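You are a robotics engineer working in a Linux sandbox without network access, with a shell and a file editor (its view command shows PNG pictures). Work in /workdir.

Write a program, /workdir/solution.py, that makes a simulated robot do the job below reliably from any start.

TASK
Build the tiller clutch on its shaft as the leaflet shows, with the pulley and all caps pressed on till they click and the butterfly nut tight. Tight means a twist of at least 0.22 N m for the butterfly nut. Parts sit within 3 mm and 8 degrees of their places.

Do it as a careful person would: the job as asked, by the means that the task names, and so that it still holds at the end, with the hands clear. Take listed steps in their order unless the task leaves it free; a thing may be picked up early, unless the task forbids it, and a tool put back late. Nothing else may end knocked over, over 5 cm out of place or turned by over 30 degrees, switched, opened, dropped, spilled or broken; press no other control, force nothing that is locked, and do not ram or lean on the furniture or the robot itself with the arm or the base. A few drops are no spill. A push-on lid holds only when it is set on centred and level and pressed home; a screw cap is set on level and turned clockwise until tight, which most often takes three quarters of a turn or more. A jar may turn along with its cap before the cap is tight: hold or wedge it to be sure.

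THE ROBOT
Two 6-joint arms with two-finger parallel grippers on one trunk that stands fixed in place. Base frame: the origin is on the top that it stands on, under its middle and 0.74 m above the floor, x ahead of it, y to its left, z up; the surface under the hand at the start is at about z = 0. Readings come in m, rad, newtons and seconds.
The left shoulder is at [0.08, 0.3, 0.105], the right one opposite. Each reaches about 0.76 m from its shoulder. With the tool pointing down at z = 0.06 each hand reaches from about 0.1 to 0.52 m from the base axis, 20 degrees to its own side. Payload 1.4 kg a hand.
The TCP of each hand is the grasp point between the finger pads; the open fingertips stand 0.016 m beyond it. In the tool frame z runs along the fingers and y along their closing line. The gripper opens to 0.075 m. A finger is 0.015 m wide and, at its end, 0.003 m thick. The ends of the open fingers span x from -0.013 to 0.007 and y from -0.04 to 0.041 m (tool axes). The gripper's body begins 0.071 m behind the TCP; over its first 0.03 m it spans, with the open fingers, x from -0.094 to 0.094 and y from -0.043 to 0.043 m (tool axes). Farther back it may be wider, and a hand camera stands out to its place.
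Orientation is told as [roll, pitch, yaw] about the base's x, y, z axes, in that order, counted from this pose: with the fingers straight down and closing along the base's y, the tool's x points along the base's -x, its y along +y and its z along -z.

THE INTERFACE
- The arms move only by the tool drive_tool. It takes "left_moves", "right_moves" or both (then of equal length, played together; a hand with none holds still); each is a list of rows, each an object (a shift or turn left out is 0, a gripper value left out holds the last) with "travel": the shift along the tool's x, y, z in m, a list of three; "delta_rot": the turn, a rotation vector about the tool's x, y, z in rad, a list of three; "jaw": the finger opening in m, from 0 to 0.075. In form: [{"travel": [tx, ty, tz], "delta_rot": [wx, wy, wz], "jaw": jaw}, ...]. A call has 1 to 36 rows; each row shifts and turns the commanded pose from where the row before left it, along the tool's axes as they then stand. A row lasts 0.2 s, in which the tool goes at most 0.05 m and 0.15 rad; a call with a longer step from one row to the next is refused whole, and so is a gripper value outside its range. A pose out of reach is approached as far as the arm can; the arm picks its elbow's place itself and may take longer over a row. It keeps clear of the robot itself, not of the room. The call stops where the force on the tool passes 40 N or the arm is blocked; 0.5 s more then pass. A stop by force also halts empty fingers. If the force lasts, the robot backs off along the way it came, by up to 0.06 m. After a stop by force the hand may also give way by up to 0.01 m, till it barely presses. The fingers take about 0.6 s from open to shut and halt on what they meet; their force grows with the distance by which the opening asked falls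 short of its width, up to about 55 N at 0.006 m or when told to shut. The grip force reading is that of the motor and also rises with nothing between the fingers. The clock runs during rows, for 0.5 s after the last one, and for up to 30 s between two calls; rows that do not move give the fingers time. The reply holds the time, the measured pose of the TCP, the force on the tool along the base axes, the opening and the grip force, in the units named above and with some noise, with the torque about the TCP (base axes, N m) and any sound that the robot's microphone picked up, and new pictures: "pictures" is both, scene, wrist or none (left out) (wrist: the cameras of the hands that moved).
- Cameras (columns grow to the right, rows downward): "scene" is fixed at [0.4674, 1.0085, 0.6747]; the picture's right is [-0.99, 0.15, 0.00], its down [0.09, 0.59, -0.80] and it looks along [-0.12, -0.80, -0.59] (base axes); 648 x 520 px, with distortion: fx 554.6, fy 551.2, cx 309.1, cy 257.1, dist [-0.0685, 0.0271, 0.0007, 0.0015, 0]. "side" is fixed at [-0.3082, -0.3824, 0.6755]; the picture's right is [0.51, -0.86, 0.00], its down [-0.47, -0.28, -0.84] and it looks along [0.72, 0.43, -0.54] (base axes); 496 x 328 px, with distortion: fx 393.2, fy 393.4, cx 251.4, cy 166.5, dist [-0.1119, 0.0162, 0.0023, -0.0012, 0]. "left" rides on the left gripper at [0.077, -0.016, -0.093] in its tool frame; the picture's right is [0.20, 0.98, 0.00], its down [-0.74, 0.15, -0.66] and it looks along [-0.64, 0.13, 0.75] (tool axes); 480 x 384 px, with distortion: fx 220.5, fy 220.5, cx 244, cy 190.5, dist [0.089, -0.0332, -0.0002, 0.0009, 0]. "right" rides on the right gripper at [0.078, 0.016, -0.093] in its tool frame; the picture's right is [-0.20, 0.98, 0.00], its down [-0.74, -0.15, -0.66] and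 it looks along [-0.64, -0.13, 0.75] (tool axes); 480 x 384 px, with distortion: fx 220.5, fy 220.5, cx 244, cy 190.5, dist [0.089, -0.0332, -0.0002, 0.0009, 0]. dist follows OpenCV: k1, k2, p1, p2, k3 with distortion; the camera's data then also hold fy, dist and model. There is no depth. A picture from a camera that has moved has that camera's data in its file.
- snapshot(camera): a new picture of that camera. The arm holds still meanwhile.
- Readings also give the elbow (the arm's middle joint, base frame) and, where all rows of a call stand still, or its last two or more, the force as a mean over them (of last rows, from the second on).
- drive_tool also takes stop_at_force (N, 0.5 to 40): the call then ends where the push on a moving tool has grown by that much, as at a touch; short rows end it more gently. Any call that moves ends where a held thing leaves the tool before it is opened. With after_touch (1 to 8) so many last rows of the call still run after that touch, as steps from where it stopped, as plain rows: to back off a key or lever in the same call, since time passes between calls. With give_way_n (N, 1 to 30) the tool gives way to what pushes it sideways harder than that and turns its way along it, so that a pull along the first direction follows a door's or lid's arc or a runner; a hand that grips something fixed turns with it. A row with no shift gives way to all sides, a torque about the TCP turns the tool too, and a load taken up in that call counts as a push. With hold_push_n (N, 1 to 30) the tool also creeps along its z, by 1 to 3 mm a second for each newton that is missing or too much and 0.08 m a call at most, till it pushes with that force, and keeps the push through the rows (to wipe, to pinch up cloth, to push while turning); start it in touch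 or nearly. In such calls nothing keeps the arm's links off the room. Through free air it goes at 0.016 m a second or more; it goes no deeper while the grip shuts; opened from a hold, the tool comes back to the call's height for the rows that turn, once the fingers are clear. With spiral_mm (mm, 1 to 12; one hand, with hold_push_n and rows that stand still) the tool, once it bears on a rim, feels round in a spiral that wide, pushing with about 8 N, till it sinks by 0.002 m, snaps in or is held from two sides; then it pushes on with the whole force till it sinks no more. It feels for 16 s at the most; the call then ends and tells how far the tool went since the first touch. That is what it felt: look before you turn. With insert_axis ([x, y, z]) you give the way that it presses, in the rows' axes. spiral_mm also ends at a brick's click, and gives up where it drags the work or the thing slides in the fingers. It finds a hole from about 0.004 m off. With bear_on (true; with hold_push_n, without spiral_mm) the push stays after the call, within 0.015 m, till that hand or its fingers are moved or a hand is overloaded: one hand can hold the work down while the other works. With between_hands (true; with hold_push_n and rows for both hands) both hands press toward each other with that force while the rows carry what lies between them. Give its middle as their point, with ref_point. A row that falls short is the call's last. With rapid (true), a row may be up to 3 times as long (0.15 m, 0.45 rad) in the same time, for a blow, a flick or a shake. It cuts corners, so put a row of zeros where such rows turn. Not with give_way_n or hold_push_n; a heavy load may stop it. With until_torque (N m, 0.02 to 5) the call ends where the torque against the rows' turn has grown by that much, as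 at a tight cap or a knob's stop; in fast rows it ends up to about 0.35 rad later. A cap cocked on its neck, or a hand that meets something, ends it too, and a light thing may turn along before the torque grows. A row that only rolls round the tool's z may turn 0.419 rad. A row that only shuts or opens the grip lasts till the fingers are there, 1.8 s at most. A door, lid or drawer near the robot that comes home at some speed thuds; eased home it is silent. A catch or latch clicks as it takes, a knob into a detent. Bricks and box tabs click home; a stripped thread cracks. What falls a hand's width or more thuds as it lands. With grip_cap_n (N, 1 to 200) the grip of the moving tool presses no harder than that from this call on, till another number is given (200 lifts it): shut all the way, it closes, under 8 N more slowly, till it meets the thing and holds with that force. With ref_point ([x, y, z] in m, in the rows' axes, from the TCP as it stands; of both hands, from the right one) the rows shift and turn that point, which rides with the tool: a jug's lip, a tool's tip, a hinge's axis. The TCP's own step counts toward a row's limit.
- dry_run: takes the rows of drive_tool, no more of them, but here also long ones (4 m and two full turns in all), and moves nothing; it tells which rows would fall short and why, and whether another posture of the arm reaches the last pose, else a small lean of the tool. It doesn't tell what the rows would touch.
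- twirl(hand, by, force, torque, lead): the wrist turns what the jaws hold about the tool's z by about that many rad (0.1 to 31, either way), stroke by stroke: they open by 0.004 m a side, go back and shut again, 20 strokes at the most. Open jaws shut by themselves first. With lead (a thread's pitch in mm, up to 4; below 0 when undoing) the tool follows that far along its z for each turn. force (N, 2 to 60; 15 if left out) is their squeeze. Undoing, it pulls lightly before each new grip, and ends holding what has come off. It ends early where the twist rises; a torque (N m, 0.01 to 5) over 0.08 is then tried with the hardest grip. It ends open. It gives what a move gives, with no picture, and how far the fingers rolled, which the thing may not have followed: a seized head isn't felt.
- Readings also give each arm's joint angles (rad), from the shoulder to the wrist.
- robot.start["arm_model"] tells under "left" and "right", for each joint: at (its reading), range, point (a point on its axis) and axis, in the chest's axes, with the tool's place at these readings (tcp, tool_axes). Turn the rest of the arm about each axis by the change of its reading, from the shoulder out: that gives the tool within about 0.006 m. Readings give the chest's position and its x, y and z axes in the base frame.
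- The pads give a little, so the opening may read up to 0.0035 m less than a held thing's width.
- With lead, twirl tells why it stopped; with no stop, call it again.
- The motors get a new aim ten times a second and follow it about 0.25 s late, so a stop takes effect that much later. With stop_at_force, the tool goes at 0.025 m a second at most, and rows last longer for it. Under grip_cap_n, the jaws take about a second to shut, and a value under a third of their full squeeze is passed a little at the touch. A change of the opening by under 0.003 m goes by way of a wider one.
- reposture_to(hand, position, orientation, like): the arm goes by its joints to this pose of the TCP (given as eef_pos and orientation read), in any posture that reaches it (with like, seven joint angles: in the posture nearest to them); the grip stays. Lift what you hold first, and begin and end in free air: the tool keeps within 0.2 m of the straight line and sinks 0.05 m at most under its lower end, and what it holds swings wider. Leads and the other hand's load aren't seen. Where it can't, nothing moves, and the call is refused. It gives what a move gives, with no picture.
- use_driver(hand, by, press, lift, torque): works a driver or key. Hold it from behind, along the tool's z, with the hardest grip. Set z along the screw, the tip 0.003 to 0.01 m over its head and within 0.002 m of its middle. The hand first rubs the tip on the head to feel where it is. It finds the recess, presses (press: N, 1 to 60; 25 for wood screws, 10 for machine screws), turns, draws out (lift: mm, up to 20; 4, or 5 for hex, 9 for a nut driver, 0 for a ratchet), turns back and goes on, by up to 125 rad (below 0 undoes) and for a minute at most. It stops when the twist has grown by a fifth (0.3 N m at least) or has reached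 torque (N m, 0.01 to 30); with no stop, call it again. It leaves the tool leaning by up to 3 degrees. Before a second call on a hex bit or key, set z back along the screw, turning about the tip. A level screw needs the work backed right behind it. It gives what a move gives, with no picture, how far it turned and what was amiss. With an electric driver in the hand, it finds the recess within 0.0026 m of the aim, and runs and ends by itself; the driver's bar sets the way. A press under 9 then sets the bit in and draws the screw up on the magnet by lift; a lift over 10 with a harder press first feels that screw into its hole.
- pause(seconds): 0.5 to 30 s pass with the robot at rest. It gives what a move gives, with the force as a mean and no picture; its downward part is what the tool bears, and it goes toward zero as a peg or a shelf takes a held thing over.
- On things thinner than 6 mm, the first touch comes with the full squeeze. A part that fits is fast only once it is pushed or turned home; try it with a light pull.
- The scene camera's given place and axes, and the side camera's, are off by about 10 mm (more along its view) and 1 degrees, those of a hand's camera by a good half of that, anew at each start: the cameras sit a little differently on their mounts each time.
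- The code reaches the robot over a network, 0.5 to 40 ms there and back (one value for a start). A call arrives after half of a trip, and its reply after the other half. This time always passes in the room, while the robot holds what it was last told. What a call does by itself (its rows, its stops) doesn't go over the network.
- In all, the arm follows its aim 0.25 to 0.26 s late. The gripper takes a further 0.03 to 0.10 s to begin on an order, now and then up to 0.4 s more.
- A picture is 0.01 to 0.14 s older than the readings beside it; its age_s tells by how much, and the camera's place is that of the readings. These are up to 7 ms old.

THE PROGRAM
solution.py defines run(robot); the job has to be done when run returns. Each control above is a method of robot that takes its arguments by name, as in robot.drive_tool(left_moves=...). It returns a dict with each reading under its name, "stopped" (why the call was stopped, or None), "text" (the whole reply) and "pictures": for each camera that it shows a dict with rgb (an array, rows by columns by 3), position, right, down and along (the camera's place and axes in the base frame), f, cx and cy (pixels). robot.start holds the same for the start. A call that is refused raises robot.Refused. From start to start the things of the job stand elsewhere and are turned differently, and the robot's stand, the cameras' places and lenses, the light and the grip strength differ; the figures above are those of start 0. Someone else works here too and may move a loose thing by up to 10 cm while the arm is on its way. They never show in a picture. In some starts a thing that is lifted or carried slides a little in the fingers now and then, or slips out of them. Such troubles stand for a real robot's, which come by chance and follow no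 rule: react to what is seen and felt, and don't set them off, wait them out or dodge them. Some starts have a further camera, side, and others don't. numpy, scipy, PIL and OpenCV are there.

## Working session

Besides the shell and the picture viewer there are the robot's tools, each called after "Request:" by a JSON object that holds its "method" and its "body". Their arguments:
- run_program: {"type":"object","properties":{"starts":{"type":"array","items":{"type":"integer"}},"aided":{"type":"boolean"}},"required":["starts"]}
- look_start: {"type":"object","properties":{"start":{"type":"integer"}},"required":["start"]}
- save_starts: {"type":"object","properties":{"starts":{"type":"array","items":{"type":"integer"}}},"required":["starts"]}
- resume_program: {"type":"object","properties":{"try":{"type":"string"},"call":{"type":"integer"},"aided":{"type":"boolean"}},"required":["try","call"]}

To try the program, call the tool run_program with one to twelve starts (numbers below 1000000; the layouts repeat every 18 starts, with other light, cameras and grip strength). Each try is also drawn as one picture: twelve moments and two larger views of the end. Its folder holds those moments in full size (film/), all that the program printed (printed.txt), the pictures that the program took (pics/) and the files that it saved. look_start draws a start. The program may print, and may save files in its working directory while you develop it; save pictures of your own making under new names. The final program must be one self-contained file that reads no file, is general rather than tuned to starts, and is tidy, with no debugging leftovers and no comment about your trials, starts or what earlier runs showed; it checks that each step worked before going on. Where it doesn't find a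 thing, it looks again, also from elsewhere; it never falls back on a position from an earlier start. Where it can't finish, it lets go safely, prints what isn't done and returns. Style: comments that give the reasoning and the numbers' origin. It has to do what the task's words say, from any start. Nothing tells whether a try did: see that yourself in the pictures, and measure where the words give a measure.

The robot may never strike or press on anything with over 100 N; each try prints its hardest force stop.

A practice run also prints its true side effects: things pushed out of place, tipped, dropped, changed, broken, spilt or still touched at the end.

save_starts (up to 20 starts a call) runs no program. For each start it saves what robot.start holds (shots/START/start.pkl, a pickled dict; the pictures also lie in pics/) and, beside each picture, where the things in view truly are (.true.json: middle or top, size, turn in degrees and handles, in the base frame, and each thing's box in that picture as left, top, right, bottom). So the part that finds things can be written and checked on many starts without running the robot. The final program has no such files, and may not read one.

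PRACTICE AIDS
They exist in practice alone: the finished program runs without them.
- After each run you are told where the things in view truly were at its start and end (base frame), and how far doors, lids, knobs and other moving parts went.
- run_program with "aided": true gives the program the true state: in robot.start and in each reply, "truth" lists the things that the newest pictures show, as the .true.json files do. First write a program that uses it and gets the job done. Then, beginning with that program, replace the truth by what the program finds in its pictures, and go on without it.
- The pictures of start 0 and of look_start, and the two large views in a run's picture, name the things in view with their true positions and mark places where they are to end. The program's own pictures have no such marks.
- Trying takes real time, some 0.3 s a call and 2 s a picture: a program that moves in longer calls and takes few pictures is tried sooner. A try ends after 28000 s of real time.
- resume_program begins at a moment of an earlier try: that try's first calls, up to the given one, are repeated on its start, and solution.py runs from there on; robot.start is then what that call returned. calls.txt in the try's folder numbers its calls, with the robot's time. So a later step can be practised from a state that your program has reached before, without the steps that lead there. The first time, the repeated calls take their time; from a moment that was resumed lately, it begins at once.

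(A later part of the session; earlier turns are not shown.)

```bash
cd /workdir && cat src/70_bench.py src/80_planning.py
```

```text
# --------------------------------------------------------------------------------------------
# What is known of the bench, and the looking that keeps it up to date.
# --------------------------------------------------------------------------------------------

# Wrong shapes get up to 0.75 of a part's usual score.
SURE = 0.8
# A place where something showed is this much likelier to hold a part than one not seen at all.
CLUE = 30


class Bench:
    def __init__(self, robot):
        self.link = Link(robot)
        self.arms = self.link.arms
        # The arms that have got to the base; the lamp or the leaflet may shut one in.
        self.workers = []
        self.random = np.random.default_rng(1)
        self.calibration, self.leaflet = None, []
        self.things = []
        # The kind of which a part may have fallen, and so may lie anyhow.
        self.dropped = None
        self.sure = SURE
        # For each cell of the map: how likely a part is to be there, and how often it was looked at.
        self.chance, self.looks = np.ones(CELLS.shape[:2]), np.zeros(CELLS.shape[:2])

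    @property
    def base(self):
        return self.calibration.base

    def solids(self, but=(), close=False):
        """All there is to keep clear of. Unless close, that takes in parts that weren't seen yet."""
        solids = mast_solids(self.link.daring) + self.leaflet + ([] if close else [slab(35)])
        if self.calibration:
            solids += bench_solids(self.base) + [box(self.base, (-70, 70), (-75, 75), (0, 10))]
            solids += [cylinder(self.base, *post) for post in (BASE_POSTS if close else [(0, 0, 43, 0, 65), (0, 0, 8, 0, SHAFT_TOP)])]
        return solids + [solid for thing in self.things if thing not in but for solid in thing.solids()]

    def loose(self, kind=None):
        return [thing for thing in self.things if not thing.fitted and kind in (None, thing.kind.upright)]

    def on_table(self, points, margin=0.0):
        """Whether points lie over the bench, which is 0.85 m by 1.3 m with the base in its middle."""
        return (abs(carry(inverse(self.base), points)[..., :2]) < np.array([0.42, 0.65]) - margin).all(-1)

    def free_seats(self, step):
        """All poses in the room that the next part of a step may end in."""
        taken = [thing.middle for thing in self.things if thing.fitted and thing.kind == step.kind]
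        seats = self.base @ step.seats
        seats = seats[[all(apart(seat, pose) > 0.01 for pose in taken) for seat in seats @ step.kind.middle]]
        return seats if step.kind == SHOE else (seats[:, None] @ turn(Z, ROUND)).reshape(-1, 4, 4)

    def travel(self, arm, goal, held=None, margin=TRAVEL_GAP):
        if leeway(goal) < 0 or gaps(arm, goal, [], arm.opening).min() < -3 * MM:
            raise Setback(f"the {arm.side} arm can't get there")
        arm.follow(route(arm, goal, self.solids(but=[held]), held.load() if held else (), margin))

    def make_way_for(self, arm):
        self.park(next(other for other in self.arms if other is not arm))

    def park(self, arm, margin=TRAVEL_GAP, swing=0.6):
        """Tucks an arm away, turned from the other arm by about swing if there is room."""
        swings = np.arange(-0.2, 1.25, 0.1)
        options = TUCKED + np.outer(swings, [np.sign(FEET[arm.side][Y, 3]), 0, 0, 0, 0, 0])
        room = gaps(arm, options, self.solids(), WIDEST, enough=0.06).min(1)
        goal = options[np.argmax(room - 0.01 * abs(swings - swing))]
        try:
            if abs(goal - arm.q).max() > 0.15:
                self.travel(arm, goal, margin=margin)
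        except Setback as setback:
            print(f"One arm stays where it is, as {setback}.")

    def viewpoints(self, arm, point, nearest, farthest, margin, count=120):
        """Random postures whose camera has the point in the half of its picture without fingers."""
        draw = partial(self.random.uniform, size=4000)
        tools = hand_at(draw(-np.pi, np.pi), draw(-0.4, 0.7), draw(-0.6, 0.6))
        distance = nearest + (farthest - nearest) * draw(0, 1) ** 2
        sight = unit(np.c_[draw(-0.3, 0.3), draw(-0.5, -0.35), np.ones(4000)]) * distance[:, None]
        tools[:, :3, 3] = point - carry(tools @ arm.eye, sight[:, None])[:, 0]
        rise = unit((tools @ arm.eye)[:, :3, 3] - point)[:, Z]
        q = arm.solve(tools)
        q = q[(leeway(q) > 0.1) & (q[:, 2] > 0.6) & (rise > 0.5)][: 3 * count]
        if len(q):
            q = q[gaps(arm, q, self.solids(), WIDEST, enough=margin)[:, 2:].min(1) >= margin][:count]
        return q

    def sights_of_base(self, pictures):
        """The views that show the base, each put in its place by it. The first fixes the base to some centimetres."""
        fixed = [View(picture) for name, picture in pictures.items() if name not in FEET]
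        for views, aim in ((fixed, 1 * DEG), ([arm.look(pictures[arm.side]) for arm in self.arms], 4 * DEG)):
            if found := [(view, fit) for view in views if (fit := find_base(view, aim)) and fit.score > 0.42]:
                break
        for view, fit in sorted(found, key=lambda sight: -sight[1].score):
            self.calibration = self.calibration or Calibration(self.arms, fit.pose)
            if apart(fit.pose, self.base) < 0.1:
                doubt = spread(0.01, 0.6 * DEG, inverse(self.base) @ view.pose)
                view.pose = self.base @ inverse(view.fit(base_shape, self.base, doubt, first=fit.pose).pose) @ view.pose
                yield view

    def survey(self):
        """Finds the base and the leaflet roughly. The arms may hide them, so they swing aside till both have shown."""
        pictures, views, score = self.link.robot.start["pictures"], [], 0
        for arm in self.arms:
            arm.see_own_fingers(pictures[arm.side])
        for swing in (0.6, -0.2, 1.2, 0.2):
            views += self.sights_of_base(pictures)
            if views:
                leaflet, score = find_leaflet(views, self.base)
                self.leaflet = leaflet_solids(leaflet, 35)
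            for arm in self.arms:
                self.park(arm, 0.035, swing)
            if score > 0.15:
                break
            pictures = {name: self.link.snapshot(name) for name in pictures}
        if not views:
            raise Setback("the clutch's base is nowhere to be seen")
        for view in views:
            self.notice(view)

    def get_bearings(self):
        """From rough places to exact ones, and to arms whose errors are known."""
        self.survey()
        close_views = []
        # An arm that is shut in gets a second turn, when the leaflet's place is known more closely.
        for arm in 2 * sorted(self.arms, key=lambda arm: apart(FEET[arm.side], self.base)):
            if arm in self.workers:
                continue
            self.make_way_for(arm)
            views = self.calibrate(arm)
            close_views += views
            if len(views) >= 6:
                self.workers.append(arm)
                leaflet, score = find_leaflet(close_views, self.base)
                if score > 0.3:
                    self.leaflet = leaflet_solids(leaflet, 5)
                for view in views:
                    self.notice(view)
        if not self.workers:
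            raise Setback("neither hand's camera gets a good sight of the base")

    def calibrate(self, arm, count=8):
        """Looks at the base from the postures about which the least is known. Gives the good views."""
        views, tries = [], 0
        while len(views) < count and tries < 4 + 2 * len(views):
            tries += 1
            sure = len(views) >= 2
            q = self.viewpoints(arm, self.base[:3, 3] + [0, 0, 0.035], 0.19, 0.45, 0.03 if sure else 0.05)
            if not len(q):
                continue
            try:
                self.travel(arm, q[self.calibration.news(arm, q).argmax()], margin=TRAVEL_GAP if sure else 0.035)
            except Setback as setback:
                print(f"Leaving out a look, as {setback}.")
                continue
            picture = self.link.snapshot(arm.side)
            if not arm.fingers.score:
                arm.see_own_fingers(picture)
            view = arm.look(picture)
            fit = seek_base(view, self.base, 4 * self.calibration.doubt_in(view) + spread(3 * MM, 0.5 * DEG))
            if fit.score > 0.42 and fit.count > 250:
                self.calibration.add(view, fit)
                views.append(view)
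        for view in views:
            view.pose = arm.camera(view.q, view.play)
        return views

    def notice(self, view):
        """Brings what is known of the loose parts up to date from a picture."""
        tint, eye = tints(view), view.pose[:3, 3]
        bare = bare_cells(view, tint)
        for thing in self.loose():
            if bare.flat[cells_from(thing.middle[:3, 3]).argmin()]:
                self.forget(thing)
        self.chance[bare] = np.minimum(self.chance[bare], 1) * 0.05
        screens = self.solids(but=self.loose(), close=True) + [solid for arm in self.arms for solid in foot_solids(arm)]
        kinds, explained = STANDING + fallen_kinds(self.dropped), []
        for outline, hue in patches(view, tint):
            centre = outline.mean(0)
            ray = np.linspace(eye, view.on_level(centre, 0.01)[0], 100)
            if (
                not self.on_table(ray)[-1]
                or min(distance_to(solid, ray).min() for solid in screens) < 0
                or any(cv2.pointPolygonTest(other, centre.tolist(), False) > 0 for other in explained)
            ):
                continue
            thing = recognise(view, outline, hue, kinds) if length(ray[-1] - eye) < SIGHT else None
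            if thing and thing.merit > self.sure:
                explained.append(outline)
                for found in [thing] + (washers_on(view, thing) if thing.kind is BOARD else []):
                    self.enter(found, length(ray[-1] - eye))
            elif all(distance_to(solid, ray).min() > 5 * MM for known in self.loose() for solid in known.solids()):
                self.chance[cells_from(ray[-1]) < 0.015] = CLUE

    def comb_for_dropped(self, view):
        """Seeks a dropped part on and against other things, where it doesn't show as a patch of its own."""
        tint, eye, solids = tints(view), view.pose[:3, 3], self.solids(close=True)
        steps = np.arange(-0.3, 0.3, 2.5 * MM)
        places = np.transpose(combinations(eye[X] + steps, eye[Y] + steps, [0.0]))
        for top, solid in sorted(((solid.pose[Z, 3] + solid.half[Z], solid) for solid in solids), key=lambda level: level[0]):
            if top < 0.1 and solid.half[X] + solid.rounding > 0.0105:
                places[distance_to(solid, places * [1, 1, 0] + [0, 0, top - MM]) < 0, Z] = top
        marked = not_table(tint) if self.dropped.hue == GREY else coloured(tint)
        marked = cv2.dilate(marked * view.clear, np.ones((15, 15)))
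        pixels = view.pixels(shift(z=5 * MM), places.reshape(len(steps), -1, 3))
        places = places[(sample(marked, pixels).ravel() > 0) & (length(places - eye) < 0.33) & self.on_table(places)]
        # The edges of what is known to be there must not count for it.
        view = copy(view)
        view.clear, shown = view.clear.copy(), self.base_in(view) @ inverse(self.base)
        for shape, pose in [(base_shape, self.base)] + [(thing.kind.shape, thing.pose) for thing in self.things]:
            for pixel in view.pixels(shown @ pose, view.edges(shape, pose)[:, :3]):
                cv2.circle(view.clear, np.int32(np.round(pixel)).tolist(), 2, 0, -1)
        matches = [
            thing
            for kind in STANDING + FALLEN
            if kind.upright is self.dropped
            for thing in comb(view, kind, places)
            if min(distance_to(solid, np.linspace(eye, thing.middle[:3, 3], 100)).min() for solid in solids) > -MM
        ]
        matches.sort(key=lambda thing: -thing.merit)
        # The smaller parts don't stay leaning.
        found = best_of(matches + [leaning(view, thing) for thing in matches[:10] if thing.kind.holds[0].width > 0.025])
        if found and found.merit > self.sure:
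            note("comb", view, found.kind.shape, found.pose, Fit(found.pose, 0, 0, found.merit, 0))  #D
            found.merit -= length(found.middle[:3, 3] - eye)
            self.things.append(found)

    def enter(self, found, distance):
        """Notes a part. Two can't be in one place, so there the nearer and clearer sight of it wins."""
        if found.merit < self.sure:
            return
        found.merit -= distance
        for thing in self.loose():
            room = max(0.018, 0.8 * min(thing.kind.holds[0].width, found.kind.holds[0].width))
            if (thing.kind is BOARD) == (found.kind is BOARD) and apart(thing.middle, found.middle) < room:
                if found.merit > thing.merit:
                    thing.kind, thing.merit = found.kind, found.merit
                    thing.move_to(found.pose)
                return
        self.things.append(found)

    def forget(self, thing, way=()):
        """A part isn't where it was; most likely it is near there, or near the way that it was carried."""
        self.things.remove(thing)
        distance = np.min([cells_from(pose[:3, 3]) for pose in [thing.middle, *way]], 0)
        self.chance += 0.02 + 3 * np.exp(-((distance / 0.12) ** 2))
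        self.chance[cells_from(thing.middle[:3, 3]) < 0.015] = CLUE
        self.looks[:] = 0

    def look_at(self, point, whim):
        """A look from close by and from 60 degrees up, where shapes show best, by the nearer arm if it can.

        The greater whim is, the more the side that it looks from is left to chance.
        """
        for arm in sorted(self.workers, key=lambda arm: length(FEET[arm.side][:3, 3] - point) + whim * self.random.normal()):
            self.make_way_for(arm)
            q = self.viewpoints(arm, point, 0.23, SIGHT, TRAVEL_GAP)
            if len(q):
                sight = arm.camera(q)[:, :3, 3] - point
                cost = length(sight) + 0.4 * abs(unit(sight)[:, Z] - 0.86) + 0.03 * length(q - arm.q)
                self.travel(arm, q[np.argmin(cost + whim * unit(sight)[:, :2] @ self.random.normal(size=2))])
                arm.set_jaw(WIDEST)
                return arm.look()
        raise Setback("no camera gets there")

    def search(self, wanted, looks):
        """Looks where a part is likeliest to be, till there are as many loose ones as wanted."""
        points = CELLS.reshape(-1, 3) + [0, 0, 5 * MM]
        reach = np.min([cells_from(FEET[arm.side][:3, 3]) for arm in self.workers], 0)
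        within = (self.on_table(CELLS, 0.03) & (reach < 0.8)) * np.exp(-((cells_from(self.base[:3, 3]) / 0.35) ** 2))
        for _ in range(looks):
            if all(len(self.loose(kind)) >= count for kind, count in wanted.items()):
                return
            # Only a dropped part can be on or against the base and the other parts.
            taken = mast_solids(0) + self.leaflet if self.dropped in wanted else self.solids(close=True)
            taken += [solid for arm in self.arms for solid in foot_solids(arm)]
            free = np.min([distance_to(solid, points) for solid in taken], 0).reshape(within.shape)
            promise = self.chance * within * np.clip(0.2 + free / 0.035, 0, 1) ** 2 * 0.1**self.looks
            cell = cv2.GaussianBlur(promise, (0, 0), 5).argmax()
            whim = 0.07 * self.looks.flat[cell]
            self.looks[cells_from(points[cell]) < 0.06] += 1
            print("search", points[cell][:2].round(2), [k.name for k, c in wanted.items() if len(self.loose(k)) < c])  #D
            try:
                view = self.look_at(points[cell], whim)
            except Setback as setback:
                print(f"Leaving out a look, as {setback}.")
                continue
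            self.notice(view)
            if self.dropped in wanted and not self.loose(self.dropped):
                self.comb_for_dropped(view)

    def find(self, kind):
        """Makes sure that a loose part of a kind is known; if need be it allows for a fall, then for a poorer sight."""
        self.search({kind: 1}, 8)
        for self.sure in (SURE, 0.85 * SURE):
            if not self.loose(kind):
                self.dropped = kind
                self.looks = np.minimum(self.looks, 1)
                self.search({kind: 1}, 20)
        self.sure = SURE
        if not self.loose(kind):
            raise Setback(f"no {kind.name} is to be seen")

    def base_in(self, view):
        """The base as this picture shows it, which takes out what the arm's model errs by here."""
        posts = [post for thing in self.things for post in posts_in(self.base, thing.pose, thing.kind.posts)]
        fit = view.fit(partial(base_shape, posts=posts), self.base, 4 * self.calibration.doubt_in(view), (3, 2, 2))
        note("base", view, partial(base_shape, posts=posts), self.base, fit)  #D
        return fit.pose if fit.score > 0.4 else self.base
# --------------------------------------------------------------------------------------------
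# Choosing grips. The farther out, the more the hand has to be tipped to reach; a part keeps that
# tip in the fingers, so the grip has to suit both the place where it lies and its seat.
# --------------------------------------------------------------------------------------------

# The hand comes down on a part from this high, and opens this much wider than the part.
APPROACH = 0.045
SPARE = 0.016


def strain(arm, tools, solids, opening, rise, leniency=0.0):
    """How awkward tool poses and the way straight up from them are; infinite where impossible."""
    flat_tools = tools.reshape(-1, 4, 4)
    q = arm.solve(shift(z=rise * np.array([[0], [0.4], [1]])) @ flat_tools)
    room = np.minimum(leeway(q), np.nan_to_num(q[..., 2] - STRAIGHT_ELBOW) / 2).min(0)
    able = room > 0.025
    q = q[:, able]
    gap = gaps(arm, q, solids, opening, enough=0.015, alone=True)
    gap = gap.reshape(3, -1, gap.shape[1]).min(0)
    centres, radii = balls_at(arm, q[0], opening)
    height = centres[..., Z] - radii
    body = np.minimum(np.minimum(gap, height)[:, :FINGER_BALLS].min(1) + 3 * MM, (flat_tools[able] @ FINGER_HEELS)[:, Z, 3])
    # The room in mm around the body, around the fingers and under them. A daring hand may graze things.
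    rooms = np.array([body, gap[:, FINGER_BALLS:].min(1), height[:, FINGER_BALLS:].min(1) + 3 * MM]) / MM
    closeness = [5, 7, 2] @ (1 / np.maximum(rooms, 1)) + 2 * np.maximum(1 - rooms, 0).sum(0)
    closeness[rooms.min(0) < 1 - 0.5 * arm.link.daring - leniency] = np.inf
    lean = np.pi - lean_of(flat_tools[able])
    cost = np.full(len(flat_tools), np.inf)
    cost[able] = closeness + 0.08 / room[able] + 0.1 * abs(q[0, :, 5]) + 2 * lean**2
    return cost.reshape(tools.shape[:-2])


def detour_strain(thing):
    """What it counts to put a part down and take it anew; more if that hasn't helped, or it is to be tipped anyway."""
    return 6.0 * (1 + thing.detours + bool(thing.kind.turns))


def table_strain(bench, arm, thing, hold, tools, leniency=0.0):
    return strain(arm, shift(z=hold.sink) @ tools, bench.solids([thing], close=True), hold.opening(SPARE), APPROACH, leniency)


def free_spots(bench, thing, kind, count):
    """Poses (spot, turn) for a kind on the table where it is known to be bare and both arms reach well."""
    spots = flat(*combinations(np.arange(0.14, 0.55, 0.04), np.arange(-0.6, 0.61, 0.04)))
    room = np.min([distance_to(solid, spots[:, :3, 3] + [0, 0, 5 * MM]) for solid in bench.solids([thing], close=True)], 0)
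    unseen = np.array([np.minimum(bench.chance[cells_from(spot[:3, 3]) < 0.06], 1).mean() for spot in spots])
    reach = np.sort([abs(apart(spots, FEET[worker.side]) - 0.36) for worker in bench.workers], 0)
    rank = reach[0] + 0.5 * reach[-1] - 4 * np.minimum(room, 0.11) + 0.5 * unseen + 9 * ~bench.on_table(spots[:, :3, 3], 0.1)
    return spots[np.argsort(rank)[:count], None] @ turn(Z, ROUND[::2]) @ shift(-kind.middle[X, 3])


def goals_for(bench, thing, step):
    """The poses that a part may be carried to next: its seats or, if it has to be righted first, the table."""
    kind = thing.kind
    goals = free_spots(bench, thing, kind.toward, 8).reshape(-1, 4, 4) if kind.turns else bench.free_seats(step)
    return goals @ kind.righted


def goal_strain(bench, arm, thing, step, grasps):
    """The strain at each goal with each grasp."""
    # The fingertips are meant to end next to the part below, so the last 5 mm to a seat aren't looked at.
    low, high = (0, APPROACH) if thing.kind.turns else (5 * MM, step.rise + HOVER)
    tools = (shift(z=low) @ goals_for(bench, thing, step))[:, None] @ grasps
    return strain(arm, tools, bench.solids([thing], close=True), thing.kind.holds[0].opening(SPARE / 2), high - low)


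# grasp is the tool's pose in the part's frame, once that has been given a turn that leaves the part alike.
Plan = namedtuple("Plan", "strain thing arm hold grasp turn", defaults=[np.eye(4)])


def reluctance(bench, arm, failures, shape):
    """With each failure of an arm it is liked less, and chance has more of a say in the choice."""
    return failures.count(arm) + 0.4 * len(failures) * bench.random.uniform(size=shape)


def choose_grasp(bench, step, failures=()):
    """The easiest way to take a part for a step."""
    kind = min((thing.kind for thing in bench.loose(step.kind)), key=lambda kind: kind.turns)
    things = [thing for thing in bench.loose() if thing.kind is kind]
    turns, plans = turn(Z, kind.alike)[:, None], []
    for arm in bench.workers:
        seating = goal_strain(bench, arm, things[0], step, kind.holds[0].grasps).min(0)
        for thing in things:
            for hold, onward in zip(kind.holds, (np.minimum(seating, detour_strain(thing)), detour_strain(thing))):
                cost = table_strain(bench, arm, thing, hold, thing.pose @ turns @ hold.grasps) + onward
                cost += reluctance(bench, arm, failures, cost.shape)
                alike, grasp = np.unravel_index(cost.argmin(), cost.shape)
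                plans.append(Plan(cost.min(), thing, arm, hold, hold.grasps[grasp], turns[alike, 0]))
    return min(plans, key=lambda plan: plan.strain)


def choose_spot(bench, arm, thing, hold, step):
    """A pose on the table for a held part, from where it is easy to take it on to its seat."""
    spots = free_spots(bench, thing, thing.kind, 20)
    final, onward = thing.kind.holds[0], []
    for taker in bench.workers:
        seating = np.minimum(goal_strain(bench, taker, thing, step, final.grasps).min(0), 50)
        good = np.argsort(seating)[: 9 if thing.kind.turns else 3]
        onward.append((table_strain(bench, taker, thing, final, spots[:, :, None] @ final.grasps[good]) + seating[good]).min(-1))
    onward = np.minimum(np.min(onward, 0), 100)
    if len(thing.kind.alike) > 2:
        onward = onward.min(1, keepdims=True)
    cost = table_strain(bench, arm, thing, hold, spots @ inverse(thing.grip)) + onward
    return cost.min(), spots[np.unravel_index(cost.argmin(), cost.shape)]
```

```bash
cd /workdir && cat src/85_handling.py src/86_far.py src/87_nut.py
```

```text
# --------------------------------------------------------------------------------------------
# Handling the parts.
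# --------------------------------------------------------------------------------------------

# Where to aim a part that catches on its pin, in turn. Play and chamfers forgive about 0.8 mm.
NUDGES = np.r_[np.zeros((2, 2)), circle(1.3)[::6], circle(2.6)[::3]] * MM
# Fingers that have closed to less than this hold nothing.
EMPTY = 1.5 * MM


class Errand:
    """One arm's work on one part."""

    def __init__(self, bench, step, plan):
        self.bench, self.step, self.kind = bench, step, plan.thing.kind
        self.thing, self.arm, self.hold, self.grasp = plan.thing, plan.arm, plan.hold, plan.grasp
        self.thing.pose = self.thing.pose @ plan.turn

    def carry_out(self):
        """Takes the part and fits or rights it, or puts it down for a better grip."""
        self.take()
        costs = goal_strain(self.bench, self.arm, self.thing, self.step, inverse(self.thing.grip))
        goal = goals_for(self.bench, self.thing, self.step)[costs.argmin()]
        if self.hold is not self.kind.holds[0] or costs.min() > 1.5 * detour_strain(self.thing):
            self.put_down()
        elif self.kind.turns:
            self.set_down(goal, arrived=True)
        else:
            self.install(goal)

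    def tool_for(self, pose, height=0.0):
        """The tool's pose that has the held part so high over a pose."""
        return shift(z=height) @ pose @ inverse(self.thing.grip)

    def miss(self, pose):
        """How far the held part's middle is from where it would be at a pose."""
        return ((self.arm.tool @ self.thing.grip - pose) @ self.kind.middle)[:3, 3]

    def confirm(self):
        """A last look before reaching down, as someone may have moved the part."""
        bench, thing = self.bench, self.thing
        view, before = self.arm.look(), thing.middle
        seen = refit(view, self.kind, thing.pose, 0.018)
        note("confirm", view, self.kind.shape, thing.pose, Fit(seen.pose, 0, 0, seen.merit, 0))  #D
        # What is known of the part stands unless this picture plainly speaks for something else.
        thing.merit = seen.merit + 0.08 - length((view.pose - before)[:3, 3])
        if seen.merit > 0.45:
            thing.move_to(seen.pose)
        bench.notice(view)
        if thing not in bench.things or thing.kind is not self.kind:
            raise Setback(f"the {self.kind.name} is no longer there")
        if refit(view, self.kind, thing.pose, 2 * MM).merit < 0.45:
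            bench.forget(thing)
            raise Setback(f"the {self.kind.name} doesn't show where it was")
        if apart(thing.middle, before) > 0.008 or length(between(before, thing.middle)[3:]) > 10 * DEG:
            raise Setback(f"the {self.kind.name} lies differently than it seemed")

    def hover_over(self, tool, opening):
        """Goes over a pose; the second, short move lets the arm stop swinging before a picture."""
        over = shift(z=APPROACH) @ tool
        self.bench.make_way_for(self.arm)
        self.arm.set_jaw(opening)
        self.bench.travel(self.arm, self.arm.solve(over))
        self.arm.slide(over, 0.2)

    def take(self):
        arm, thing = self.arm, self.thing
        self.hover_over(thing.pose @ self.grasp, self.hold.opening(SPARE))
        self.confirm()
        tool = thing.pose @ self.grasp
        if not np.isfinite(table_strain(self.bench, arm, thing, self.hold, tool, leniency=1)):
            raise Setback(f"the {self.kind.name} needs another grip than it seemed")
        arm.settle(shift(z=0.02) @ tool)
        if arm.settle(tool) > 4 * MM:
            raise Setback(f"the {arm.side} hand doesn't get down to the {self.kind.name}")
        arm.set_jaw(0, grip_cap_n=200)
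        note("closed", (between(tool, arm.tool)[:3] / MM).round(1), arm.opening)  #D
        if not self.holds():
            self.let_go(thing.pose, APPROACH)
            self.bench.forget(thing)
            raise Setback(f"the fingers didn't get the {self.kind.name}")
        # The fingers centre what they close on.
        thing.grip = shift(y=-between(arm.tool, tool)[Y]) @ inverse(arm.tool) @ thing.pose
        arm.burden = self.kind.weight
        arm.slide(shift(z=APPROACH) @ tool)
        self.check_grip(5, 2)

    def holds(self):
        """The pads give, so the opening reads up to 3.5 mm under the part's width. For a detour any grip will do."""
        least = self.hold.width - 4 * MM if self.hold is self.kind.holds[0] else EMPTY
        return least < self.arm.opening < self.hold.width + 1.6 * MM

    def fit_grip(self, view, ahead, down, tip=0.0):
        """Seeks the held part so far ahead or back and down (mm), and tipped so far between the pads.

        Gives the merit of the fit and the grip that it shows, but for any tip.
        """
        guess, tool = self.arm.tool @ self.thing.grip, inverse(self.thing.grip)
        pads = shift(*(tool @ shift(z=0.01))[:3, 3]) @ turn(Z, yaw_of(tool))
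        shaft = posts_in(guess, self.bench.base, SHAFT)

        def shape(eye):
            return unhidden(eye, (self.kind.shape if self.kind is NUT else self.kind.outline)(eye), shaft)

        x, z, angle = combinations(np.arange(-ahead, ahead + 1), np.arange(-down, min(down, 2) + 1), np.arange(-tip, tip + 0.01, 0.1))
        poses = guess @ pads @ shift(x * MM, 0, z * MM) @ turn(Y, angle) @ inverse(pads)
        doubt = spread(np.array([1 + ahead / 3, 0.35, 0.7 + down / 3]) * MM, [0.005, 0.005 + tip / 2, 0.015], pads)
        fit = view.fit(shape, guess, doubt, (3, 2, 2), poses[view.scan(shape, poses).argmax()])
        note("wide" if tip else "grip", view, shape, guess, fit)  #D
        x, y, z, _, _, yaw = between(guess @ pads, fit.pose @ pads)
        return fit.score / self.kind.par, self.thing.grip @ pads @ flat(x, y, yaw, z) @ inverse(pads)

    def check_grip(self, ahead=0, down=0):
        """Looks how the part sits in the fingers, and whether it has slid. Gives the picture."""
        thing = self.thing
        if not self.holds():
            raise Setback(f"the {self.kind.name} has slipped")
        view = self.arm.look()
        merit, grip = self.fit_grip(view, ahead, down)
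        wide_merit, wide_grip = self.fit_grip(view, 9, 18, 0.3)
        if wide_merit > max(merit + 0.2, 0.62) and length((wide_grip - thing.grip)[:3, 3]) > 3.5 * MM:
            thing.grip = wide_grip
            raise Setback(f"the {self.kind.name} has slid in the fingers")
        if merit > 0.6:
            thing.grip = grip
        thing.pose = self.arm.tool @ thing.grip
        return view

    def let_go(self, pose, rise, arrived=False):
        """Leaves the part at a pose; if it has arrived at its goal, it is righted there."""
        arm, thing = self.arm, self.thing
        arm.burden = 0
        arm.bear()
        arm.set_jaw(self.hold.opening(SPARE / 2))
        thing.pose, thing.grip = pose, None
        if arrived:
            thing.kind, thing.pose, thing.detours = self.kind.toward, pose @ inverse(self.kind.righted), 0
        arm.slide(shift(z=rise) @ arm.tool)

    def put_down(self):
        """Sets the part on a free spot of the table, to be taken anew."""
        cost, spot = choose_spot(self.bench, self.arm, self.thing, self.hold, self.step)
        if not np.isfinite(cost):
            raise Setback(f"there is no place to put the {self.kind.name} down")
        self.thing.detours += 1
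        self.set_down(spot)

    def set_down(self, spot, arrived=False):
        self.bench.travel(self.arm, self.arm.solve(self.tool_for(spot, APPROACH)), self.thing)
        self.arm.slide(self.tool_for(spot, 0.012))
        if self.arm.opening < EMPTY:
            raise Setback(f"the {self.kind.name} has slipped out of the fingers")
        self.arm.slide(self.tool_for(spot, -2 * MM), 0.2, free=False)
        note("down", (self.miss(spot) / MM).round(1), self.arm.force)  #D
        self.let_go(spot, APPROACH, arrived)

    def regain(self, seat):
        """A part that has slipped out over its seat may have dropped onto it, so the fingers feel for it there."""
        if not self.holds():
            self.arm.set_jaw(self.hold.opening(SPARE / 2))
            self.feed(shift(z=self.step.proud + 0.5 * MM) @ seat)
            self.arm.set_jaw(0)
        if not self.holds():
            self.arm.set_jaw(self.hold.opening(SPARE / 2))
            raise Setback(f"the {self.kind.name} has slipped out of the fingers")

    def feed(self, seat, aside=(0, 0)):
        """Lowers the part in short steps, so that it never presses hard, as far as it goes."""
        while True:
            goal = max(self.miss(seat)[Z] - 0.01, -2 * MM)
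            self.arm.slide(shift(*aside) @ self.tool_for(seat, goal), 0.15, free=False)
            height = self.miss(seat)[Z]
            if not 0.5 * MM < height < goal + 4 * MM or goal <= -2 * MM or self.arm.opening < self.hold.width - 4 * MM:
                return height

    def press(self, clicks):
        """Presses harder and harder till the count of clicks is reached; they take about 12 N."""
        for push in (10, 16, 22):
            if self.bench.link.clicks < clicks:
                self.arm.bear(push)
        self.arm.bear()
        return self.bench.link.clicks >= clicks

    def install(self, seat):
        """Brings the held part over its seat and down onto it, and lets go."""
        bench, arm, thing, step = self.bench, self.arm, self.thing, self.step
        clicks, over = bench.link.clicks + 1, step.rise + HOVER
        bench.travel(arm, arm.solve(self.tool_for(seat, over + 5 * MM)), thing)
        arm.slide(self.tool_for(seat, over), 0.2)
        if arm.opening > EMPTY:
            seat = bench.base_in(self.check_grip()) @ inverse(bench.base) @ seat
            arm.settle(self.tool_for(seat, step.rise + 4 * MM))
        trim = np.zeros(2)
        for nudge in NUDGES:
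            self.regain(seat)
            height = self.feed(seat, nudge + trim)
            if not self.holds():
                continue
            note("fed", (self.miss(seat) / MM).round(1), arm.force)  #D
            trim = np.clip(trim + 0.7 * (nudge - self.miss(seat)[:2]), -3 * MM, 3 * MM)
            if height < step.slack and (not step.clicks or self.press(clicks)):
                break
            if self.kind is PULLEY and self.miss(seat)[Z] < 3 * MM:
                thing.kind = PULLEY_UPSIDE_DOWN
                raise Setback("the pulley goes home without a click, as it does when upside down")
            arm.slide(self.tool_for(seat, min(height, step.rise) + 8 * MM), 0.3, free=False)
        else:
            raise Setback(f"the {self.kind.name} doesn't go on")
        note("seated", (self.miss(seat) / MM).round(1))  #D
        thing.fitted = True
        self.let_go(seat, over - self.miss(seat)[Z], arrived=True)

    def back_off(self):
        arm, thing = self.arm, self.thing
        arm.bear()
        clear = SHAFT_TOP * MM + HOVER if apart(arm.tool, self.bench.base) < 0.07 else APPROACH
        rise = clear - (arm.tool @ (FINGERTIPS if thing.grip is None else thing.grip))[Z, 3]
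        if rise > 0:
            arm.slide(shift(z=rise) @ arm.tool, free=False)

    def recover(self):
        """After a setback: gets the hand clear, and the part back on the table or off the list."""
        arm, thing = self.arm, self.thing
        for remedy in (self.back_off, self.put_down, self.put_down, self.set_down_here):
            if thing.grip is not None and (arm.opening < EMPTY or arm.jaw):
                self.bench.forget(thing, line(thing.pose, arm.tool @ thing.grip))
                self.bench.dropped, thing.grip = self.kind.upright, None
            if thing.grip is None:
                arm.burden = 0
            if thing.grip is not None or remedy == self.back_off:
                try:
                    remedy()
                except Setback as setback:
                    print(f"Recovering by other means, as {setback}.")

    def set_down_here(self):
        """The last resort: lowers the part onto whatever is below it."""
        pose = self.arm.tool @ self.thing.grip
        self.feed(shift(z=-pose[Z, 3]) @ pose)
        self.bench.forget(self.thing, [pose])
        self.let_go(pose, APPROACH)
# --------------------------------------------------------------------------------------------
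# Parts that lie too far out to be gripped. Laid low on its side, the hand reaches 8 cm farther,
# and the straight front edge of its lower finger sweeps such a part along an arc: inward if
# there is reach to spare for that, else over toward the other arm.
# --------------------------------------------------------------------------------------------

# Up to this far from an arm's foot any part can be gripped.
EASY_REACH = 0.6
# How far along its arc the finger is; it comes down a little short of the part.
SWEEP = np.linspace(-0.012, 0.14, 10)
# With this opening the upper finger passes over the part and the gripper's body clears the table.
SWEEP_OPENING = 0.04


def choose_sweep(bench, thing, failures):
    """The best sweep, as a plan with the tool's poses along it in the frame of the part where it lies."""
    radius = max(np.hypot(x - thing.kind.middle[X, 3] / MM, y) + size for x, y, size, _, _ in thing.kind.posts) * MM
    side, inward, pitch, overlap, arc_radius = combinations(
        (-1, 1), np.array([-5, 0, 5, 12, 20, 30, 45]) * DEG, np.array([66, 71, 75]) * DEG, (8 * MM, 14 * MM), (0.75, 0.25)
    )
    # The tool in a frame that lies on the table under the part, with x along the hand.
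    tools = hand_at(0, pitch) @ turn(Z, side * np.pi / 2)
    corners = carry(tools[:, None, None], finger_corners(SWEEP_OPENING))
    tip, lowest = corners[:, :, 0].min((1, 2)), corners[..., Z].min((1, 2, 3))
    tools = shift(overlap - tip[:, X], -side * (radius + FINGER_FRONT * MM), -lowest) @ tools
    # Pushed near the fingertip, a part may slip off it; pushed high up, it may topple.
    risk = 0.03 / overlap + 3 * (tip[:, Z] - lowest + overlap * np.cos(pitch)) / radius
    solids, plans = bench.solids([thing], close=True), []
    for arm in bench.workers:
        out = (thing.middle - FEET[arm.side])[:, 3]
        centre = flat(*thing.middle[:2, 3], np.arctan2(out[Y], out[X]) + side * inward) @ shift(-arc_radius)
        places = centre @ turn(Z, np.outer(SWEEP, side / arc_radius)) @ shift(arc_radius)
        room = np.min([distance_to(solid, places[2:, :, :3, 3].reshape(-1, 3) + [0, 0, 4 * MM]) for solid in solids], 0)
        left = np.min([apart(places[-1], FEET[worker.side]) for worker in bench.workers], 0) - EASY_REACH
        cost = strain(arm, places[::3] @ tools, solids, SWEEP_OPENING, APPROACH).max(0) + risk + 100 * np.maximum(left, 0)
        cost += reluctance(bench, arm, failures, cost.shape) + 20 * (room.reshape(-1, len(cost)) < radius).sum(0)
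        plans.append(Plan(cost.min(), thing, arm, None, inverse(thing.pose) @ (places @ tools)[:, cost.argmin()]))
    return min(plans, key=lambda plan: plan.strain)


class Sweep(Errand):
    def carry_out(self):
        arm, thing = self.arm, self.thing
        tools = thing.pose @ self.grasp
        self.hover_over(tools[0], SWEEP_OPENING)
        # At full stretch the arm's model errs by some 4 mm in height.
        view = arm.look()
        seen = refit(view, self.kind, thing.pose, 0.03, 4 * MM)
        note("confirm", view, self.kind.shape, thing.pose, Fit(seen.pose, 0, 0, seen.merit, 0))  #D
        if seen.merit < 0.55:
            self.bench.forget(thing)
            raise Setback(f"the {self.kind.name} doesn't show where it was")
        moved = (seen.middle - thing.middle)[:3, 3]
        thing.pose, thing.merit, tools = seen.pose, 0, shift(*moved) @ tools
        if length(moved) > 0.012 or leeway(arm.solve(tools)).min() < 0:
            raise Setback(f"the {self.kind.name} lies differently than it seemed")
        arm.settle(shift(z=0.022) @ tools[0])
        # The finger rests lightly on the table all the way, which keeps it at the right height.
        arm.slide(tools[0], 0.1, free=False)
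        arm.bear(3)
        note("down", (between(tools[0], arm.tool)[:3] / MM).round(1), arm.force)  #D
        arm.burden = -1
        arm.follow(arm.solve(tools[1:]), 0.2, free=False)
        note("swept", (between(tools[-1], arm.tool)[:3] / MM).round(1), arm.force)  #D
        arm.burden = 0
        arm.bear()
        moved = arm.tool @ inverse(tools[1]) @ thing.pose
        thing.pose = shift(*(moved - thing.pose)[:2, 3]) @ thing.pose
        arm.slide(shift(z=APPROACH) @ tools[-3], 0.3)
# --------------------------------------------------------------------------------------------
# The butterfly nut. Over the shaft the hand can't always point straight down, so it swings
# round the shaft as it is, stroke by stroke. Closing fingers turn the nut to a grip on its hub
# or on its wing tips, however it stands.
# --------------------------------------------------------------------------------------------

# The wings span 39 mm.
CLEAR_OF_WINGS = 0.054
THREAD_PITCH = 1.5 * MM
# The nut runs with 0.04 N m. Readings err by up to 0.1 N m, hence the margin over 0.22 N m.
SEATED, TIGHT = 0.15, 0.38
STROKE_ROWS = 25
HUB = Hold(18, 3)


def choose_stroke(bench, nut, failures):
    """The longest clockwise stroke round the nut, half a turn at most, as a plan with its tool poses."""
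    headings = -np.arange(2 * STROKE_ROWS) * np.pi / STROKE_ROWS
    grasps = turn(Z, headings)[:, None] @ HUB.grasps
    strokes = (np.arange(len(headings))[:, None] + np.arange(STROKE_ROWS + 1)) % len(headings)
    plans = []
    for arm in bench.workers:
        cost = strain(arm, nut.pose @ grasps, bench.solids([nut], close=True), CLEAR_OF_WINGS, APPROACH)
        cost = np.maximum.accumulate(cost[strokes], 1) - np.arange(STROKE_ROWS + 1)[:, None]
        cost += 3 * reluctance(bench, arm, failures, cost.shape)
        first, rows, grasp = np.unravel_index(cost.argmin(), cost.shape)
        plans.append(Plan(cost.min(), nut, arm, HUB, grasps[strokes[first, : rows + 1], grasp]))
    return min(plans, key=lambda plan: plan.strain)


class Tightening(Errand):
    def height_seen(self):
        """Looks how high over its seat the nut is, and notes how its wings stand."""
        bench, nut = self.bench, self.thing
        self.arm.set_jaw(WIDEST)
        view = self.arm.look()
        seat = bench.base_in(view) @ inverse(bench.base) @ nut.pose
        doubt = spread([0.4 * MM, 0.4 * MM, 2 * MM], [0.01, 0.01, 0.05])
        fits = []
        for yaw in np.arange(0, np.pi, 10 * DEG):
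            poses = seat @ flat(0, 0, yaw, np.arange(-3, 12) * MM)
            fits.append(view.fit(NUT.outline, poses[view.scan(NUT.outline, poses).argmax()], doubt, (2, 2)))
        fit = max(fits, key=lambda fit: fit.score)
        note("verify", view, NUT.outline, seat, fit)  #D
        nut.pose = nut.pose @ turn(Z, yaw_of(inverse(seat) @ fit.pose))
        return (fit.pose - seat)[Z, 3]

    def carry_out(self):
        """Runs the nut down with a light grip; once it is seated, one stroke with a firm grip tightens it."""
        arm, stroke = self.arm, self.thing.pose @ self.grasp
        middle = len(stroke) // 2
        self.hover_over(stroke[middle], WIDEST)
        height = max(self.height_seen(), 0)
        arm.jaw = CLEAR_OF_WINGS
        arm.slide(shift(z=height) @ stroke[middle])
        squeeze, torque = 20, SEATED
        for _ in range(40):
            path = arm.solve(shift(z=height) @ stroke)
            arm.follow(path[length(path - arm.q).argmin() :: -1])
            arm.set_jaw(0, grip_cap_n=squeeze)
            stopped = arm.drive((path + arm.bias + arm.give(path, 3))[1:], until_torque=torque)
            note("stroke", len(stroke), arm.opening, arm.force, arm.torque, stopped[:60])  #D
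            self.release()
            height = max(height - THREAD_PITCH * len(stroke) / STROKE_ROWS / 2, 0)
            if "torque" in stopped:
                if torque == TIGHT:
                    break
                squeeze, torque = 200, TIGHT
        else:
            raise Setback("the butterfly nut doesn't come tight")
        at = length(path - arm.q).argmin()
        arm.follow(path[np.linspace(at, middle, abs(at - middle) + 1).astype(int)])
        arm.slide(shift(z=APPROACH) @ stroke[middle])
        if self.height_seen() > 3 * MM:
            raise Setback("the butterfly nut is tight, but seems to be short of its seat")

    def release(self):
        self.arm.bear()
        self.arm.set_jaw(CLEAR_OF_WINGS)

    def back_off(self):
        self.release()
        super().back_off()
```

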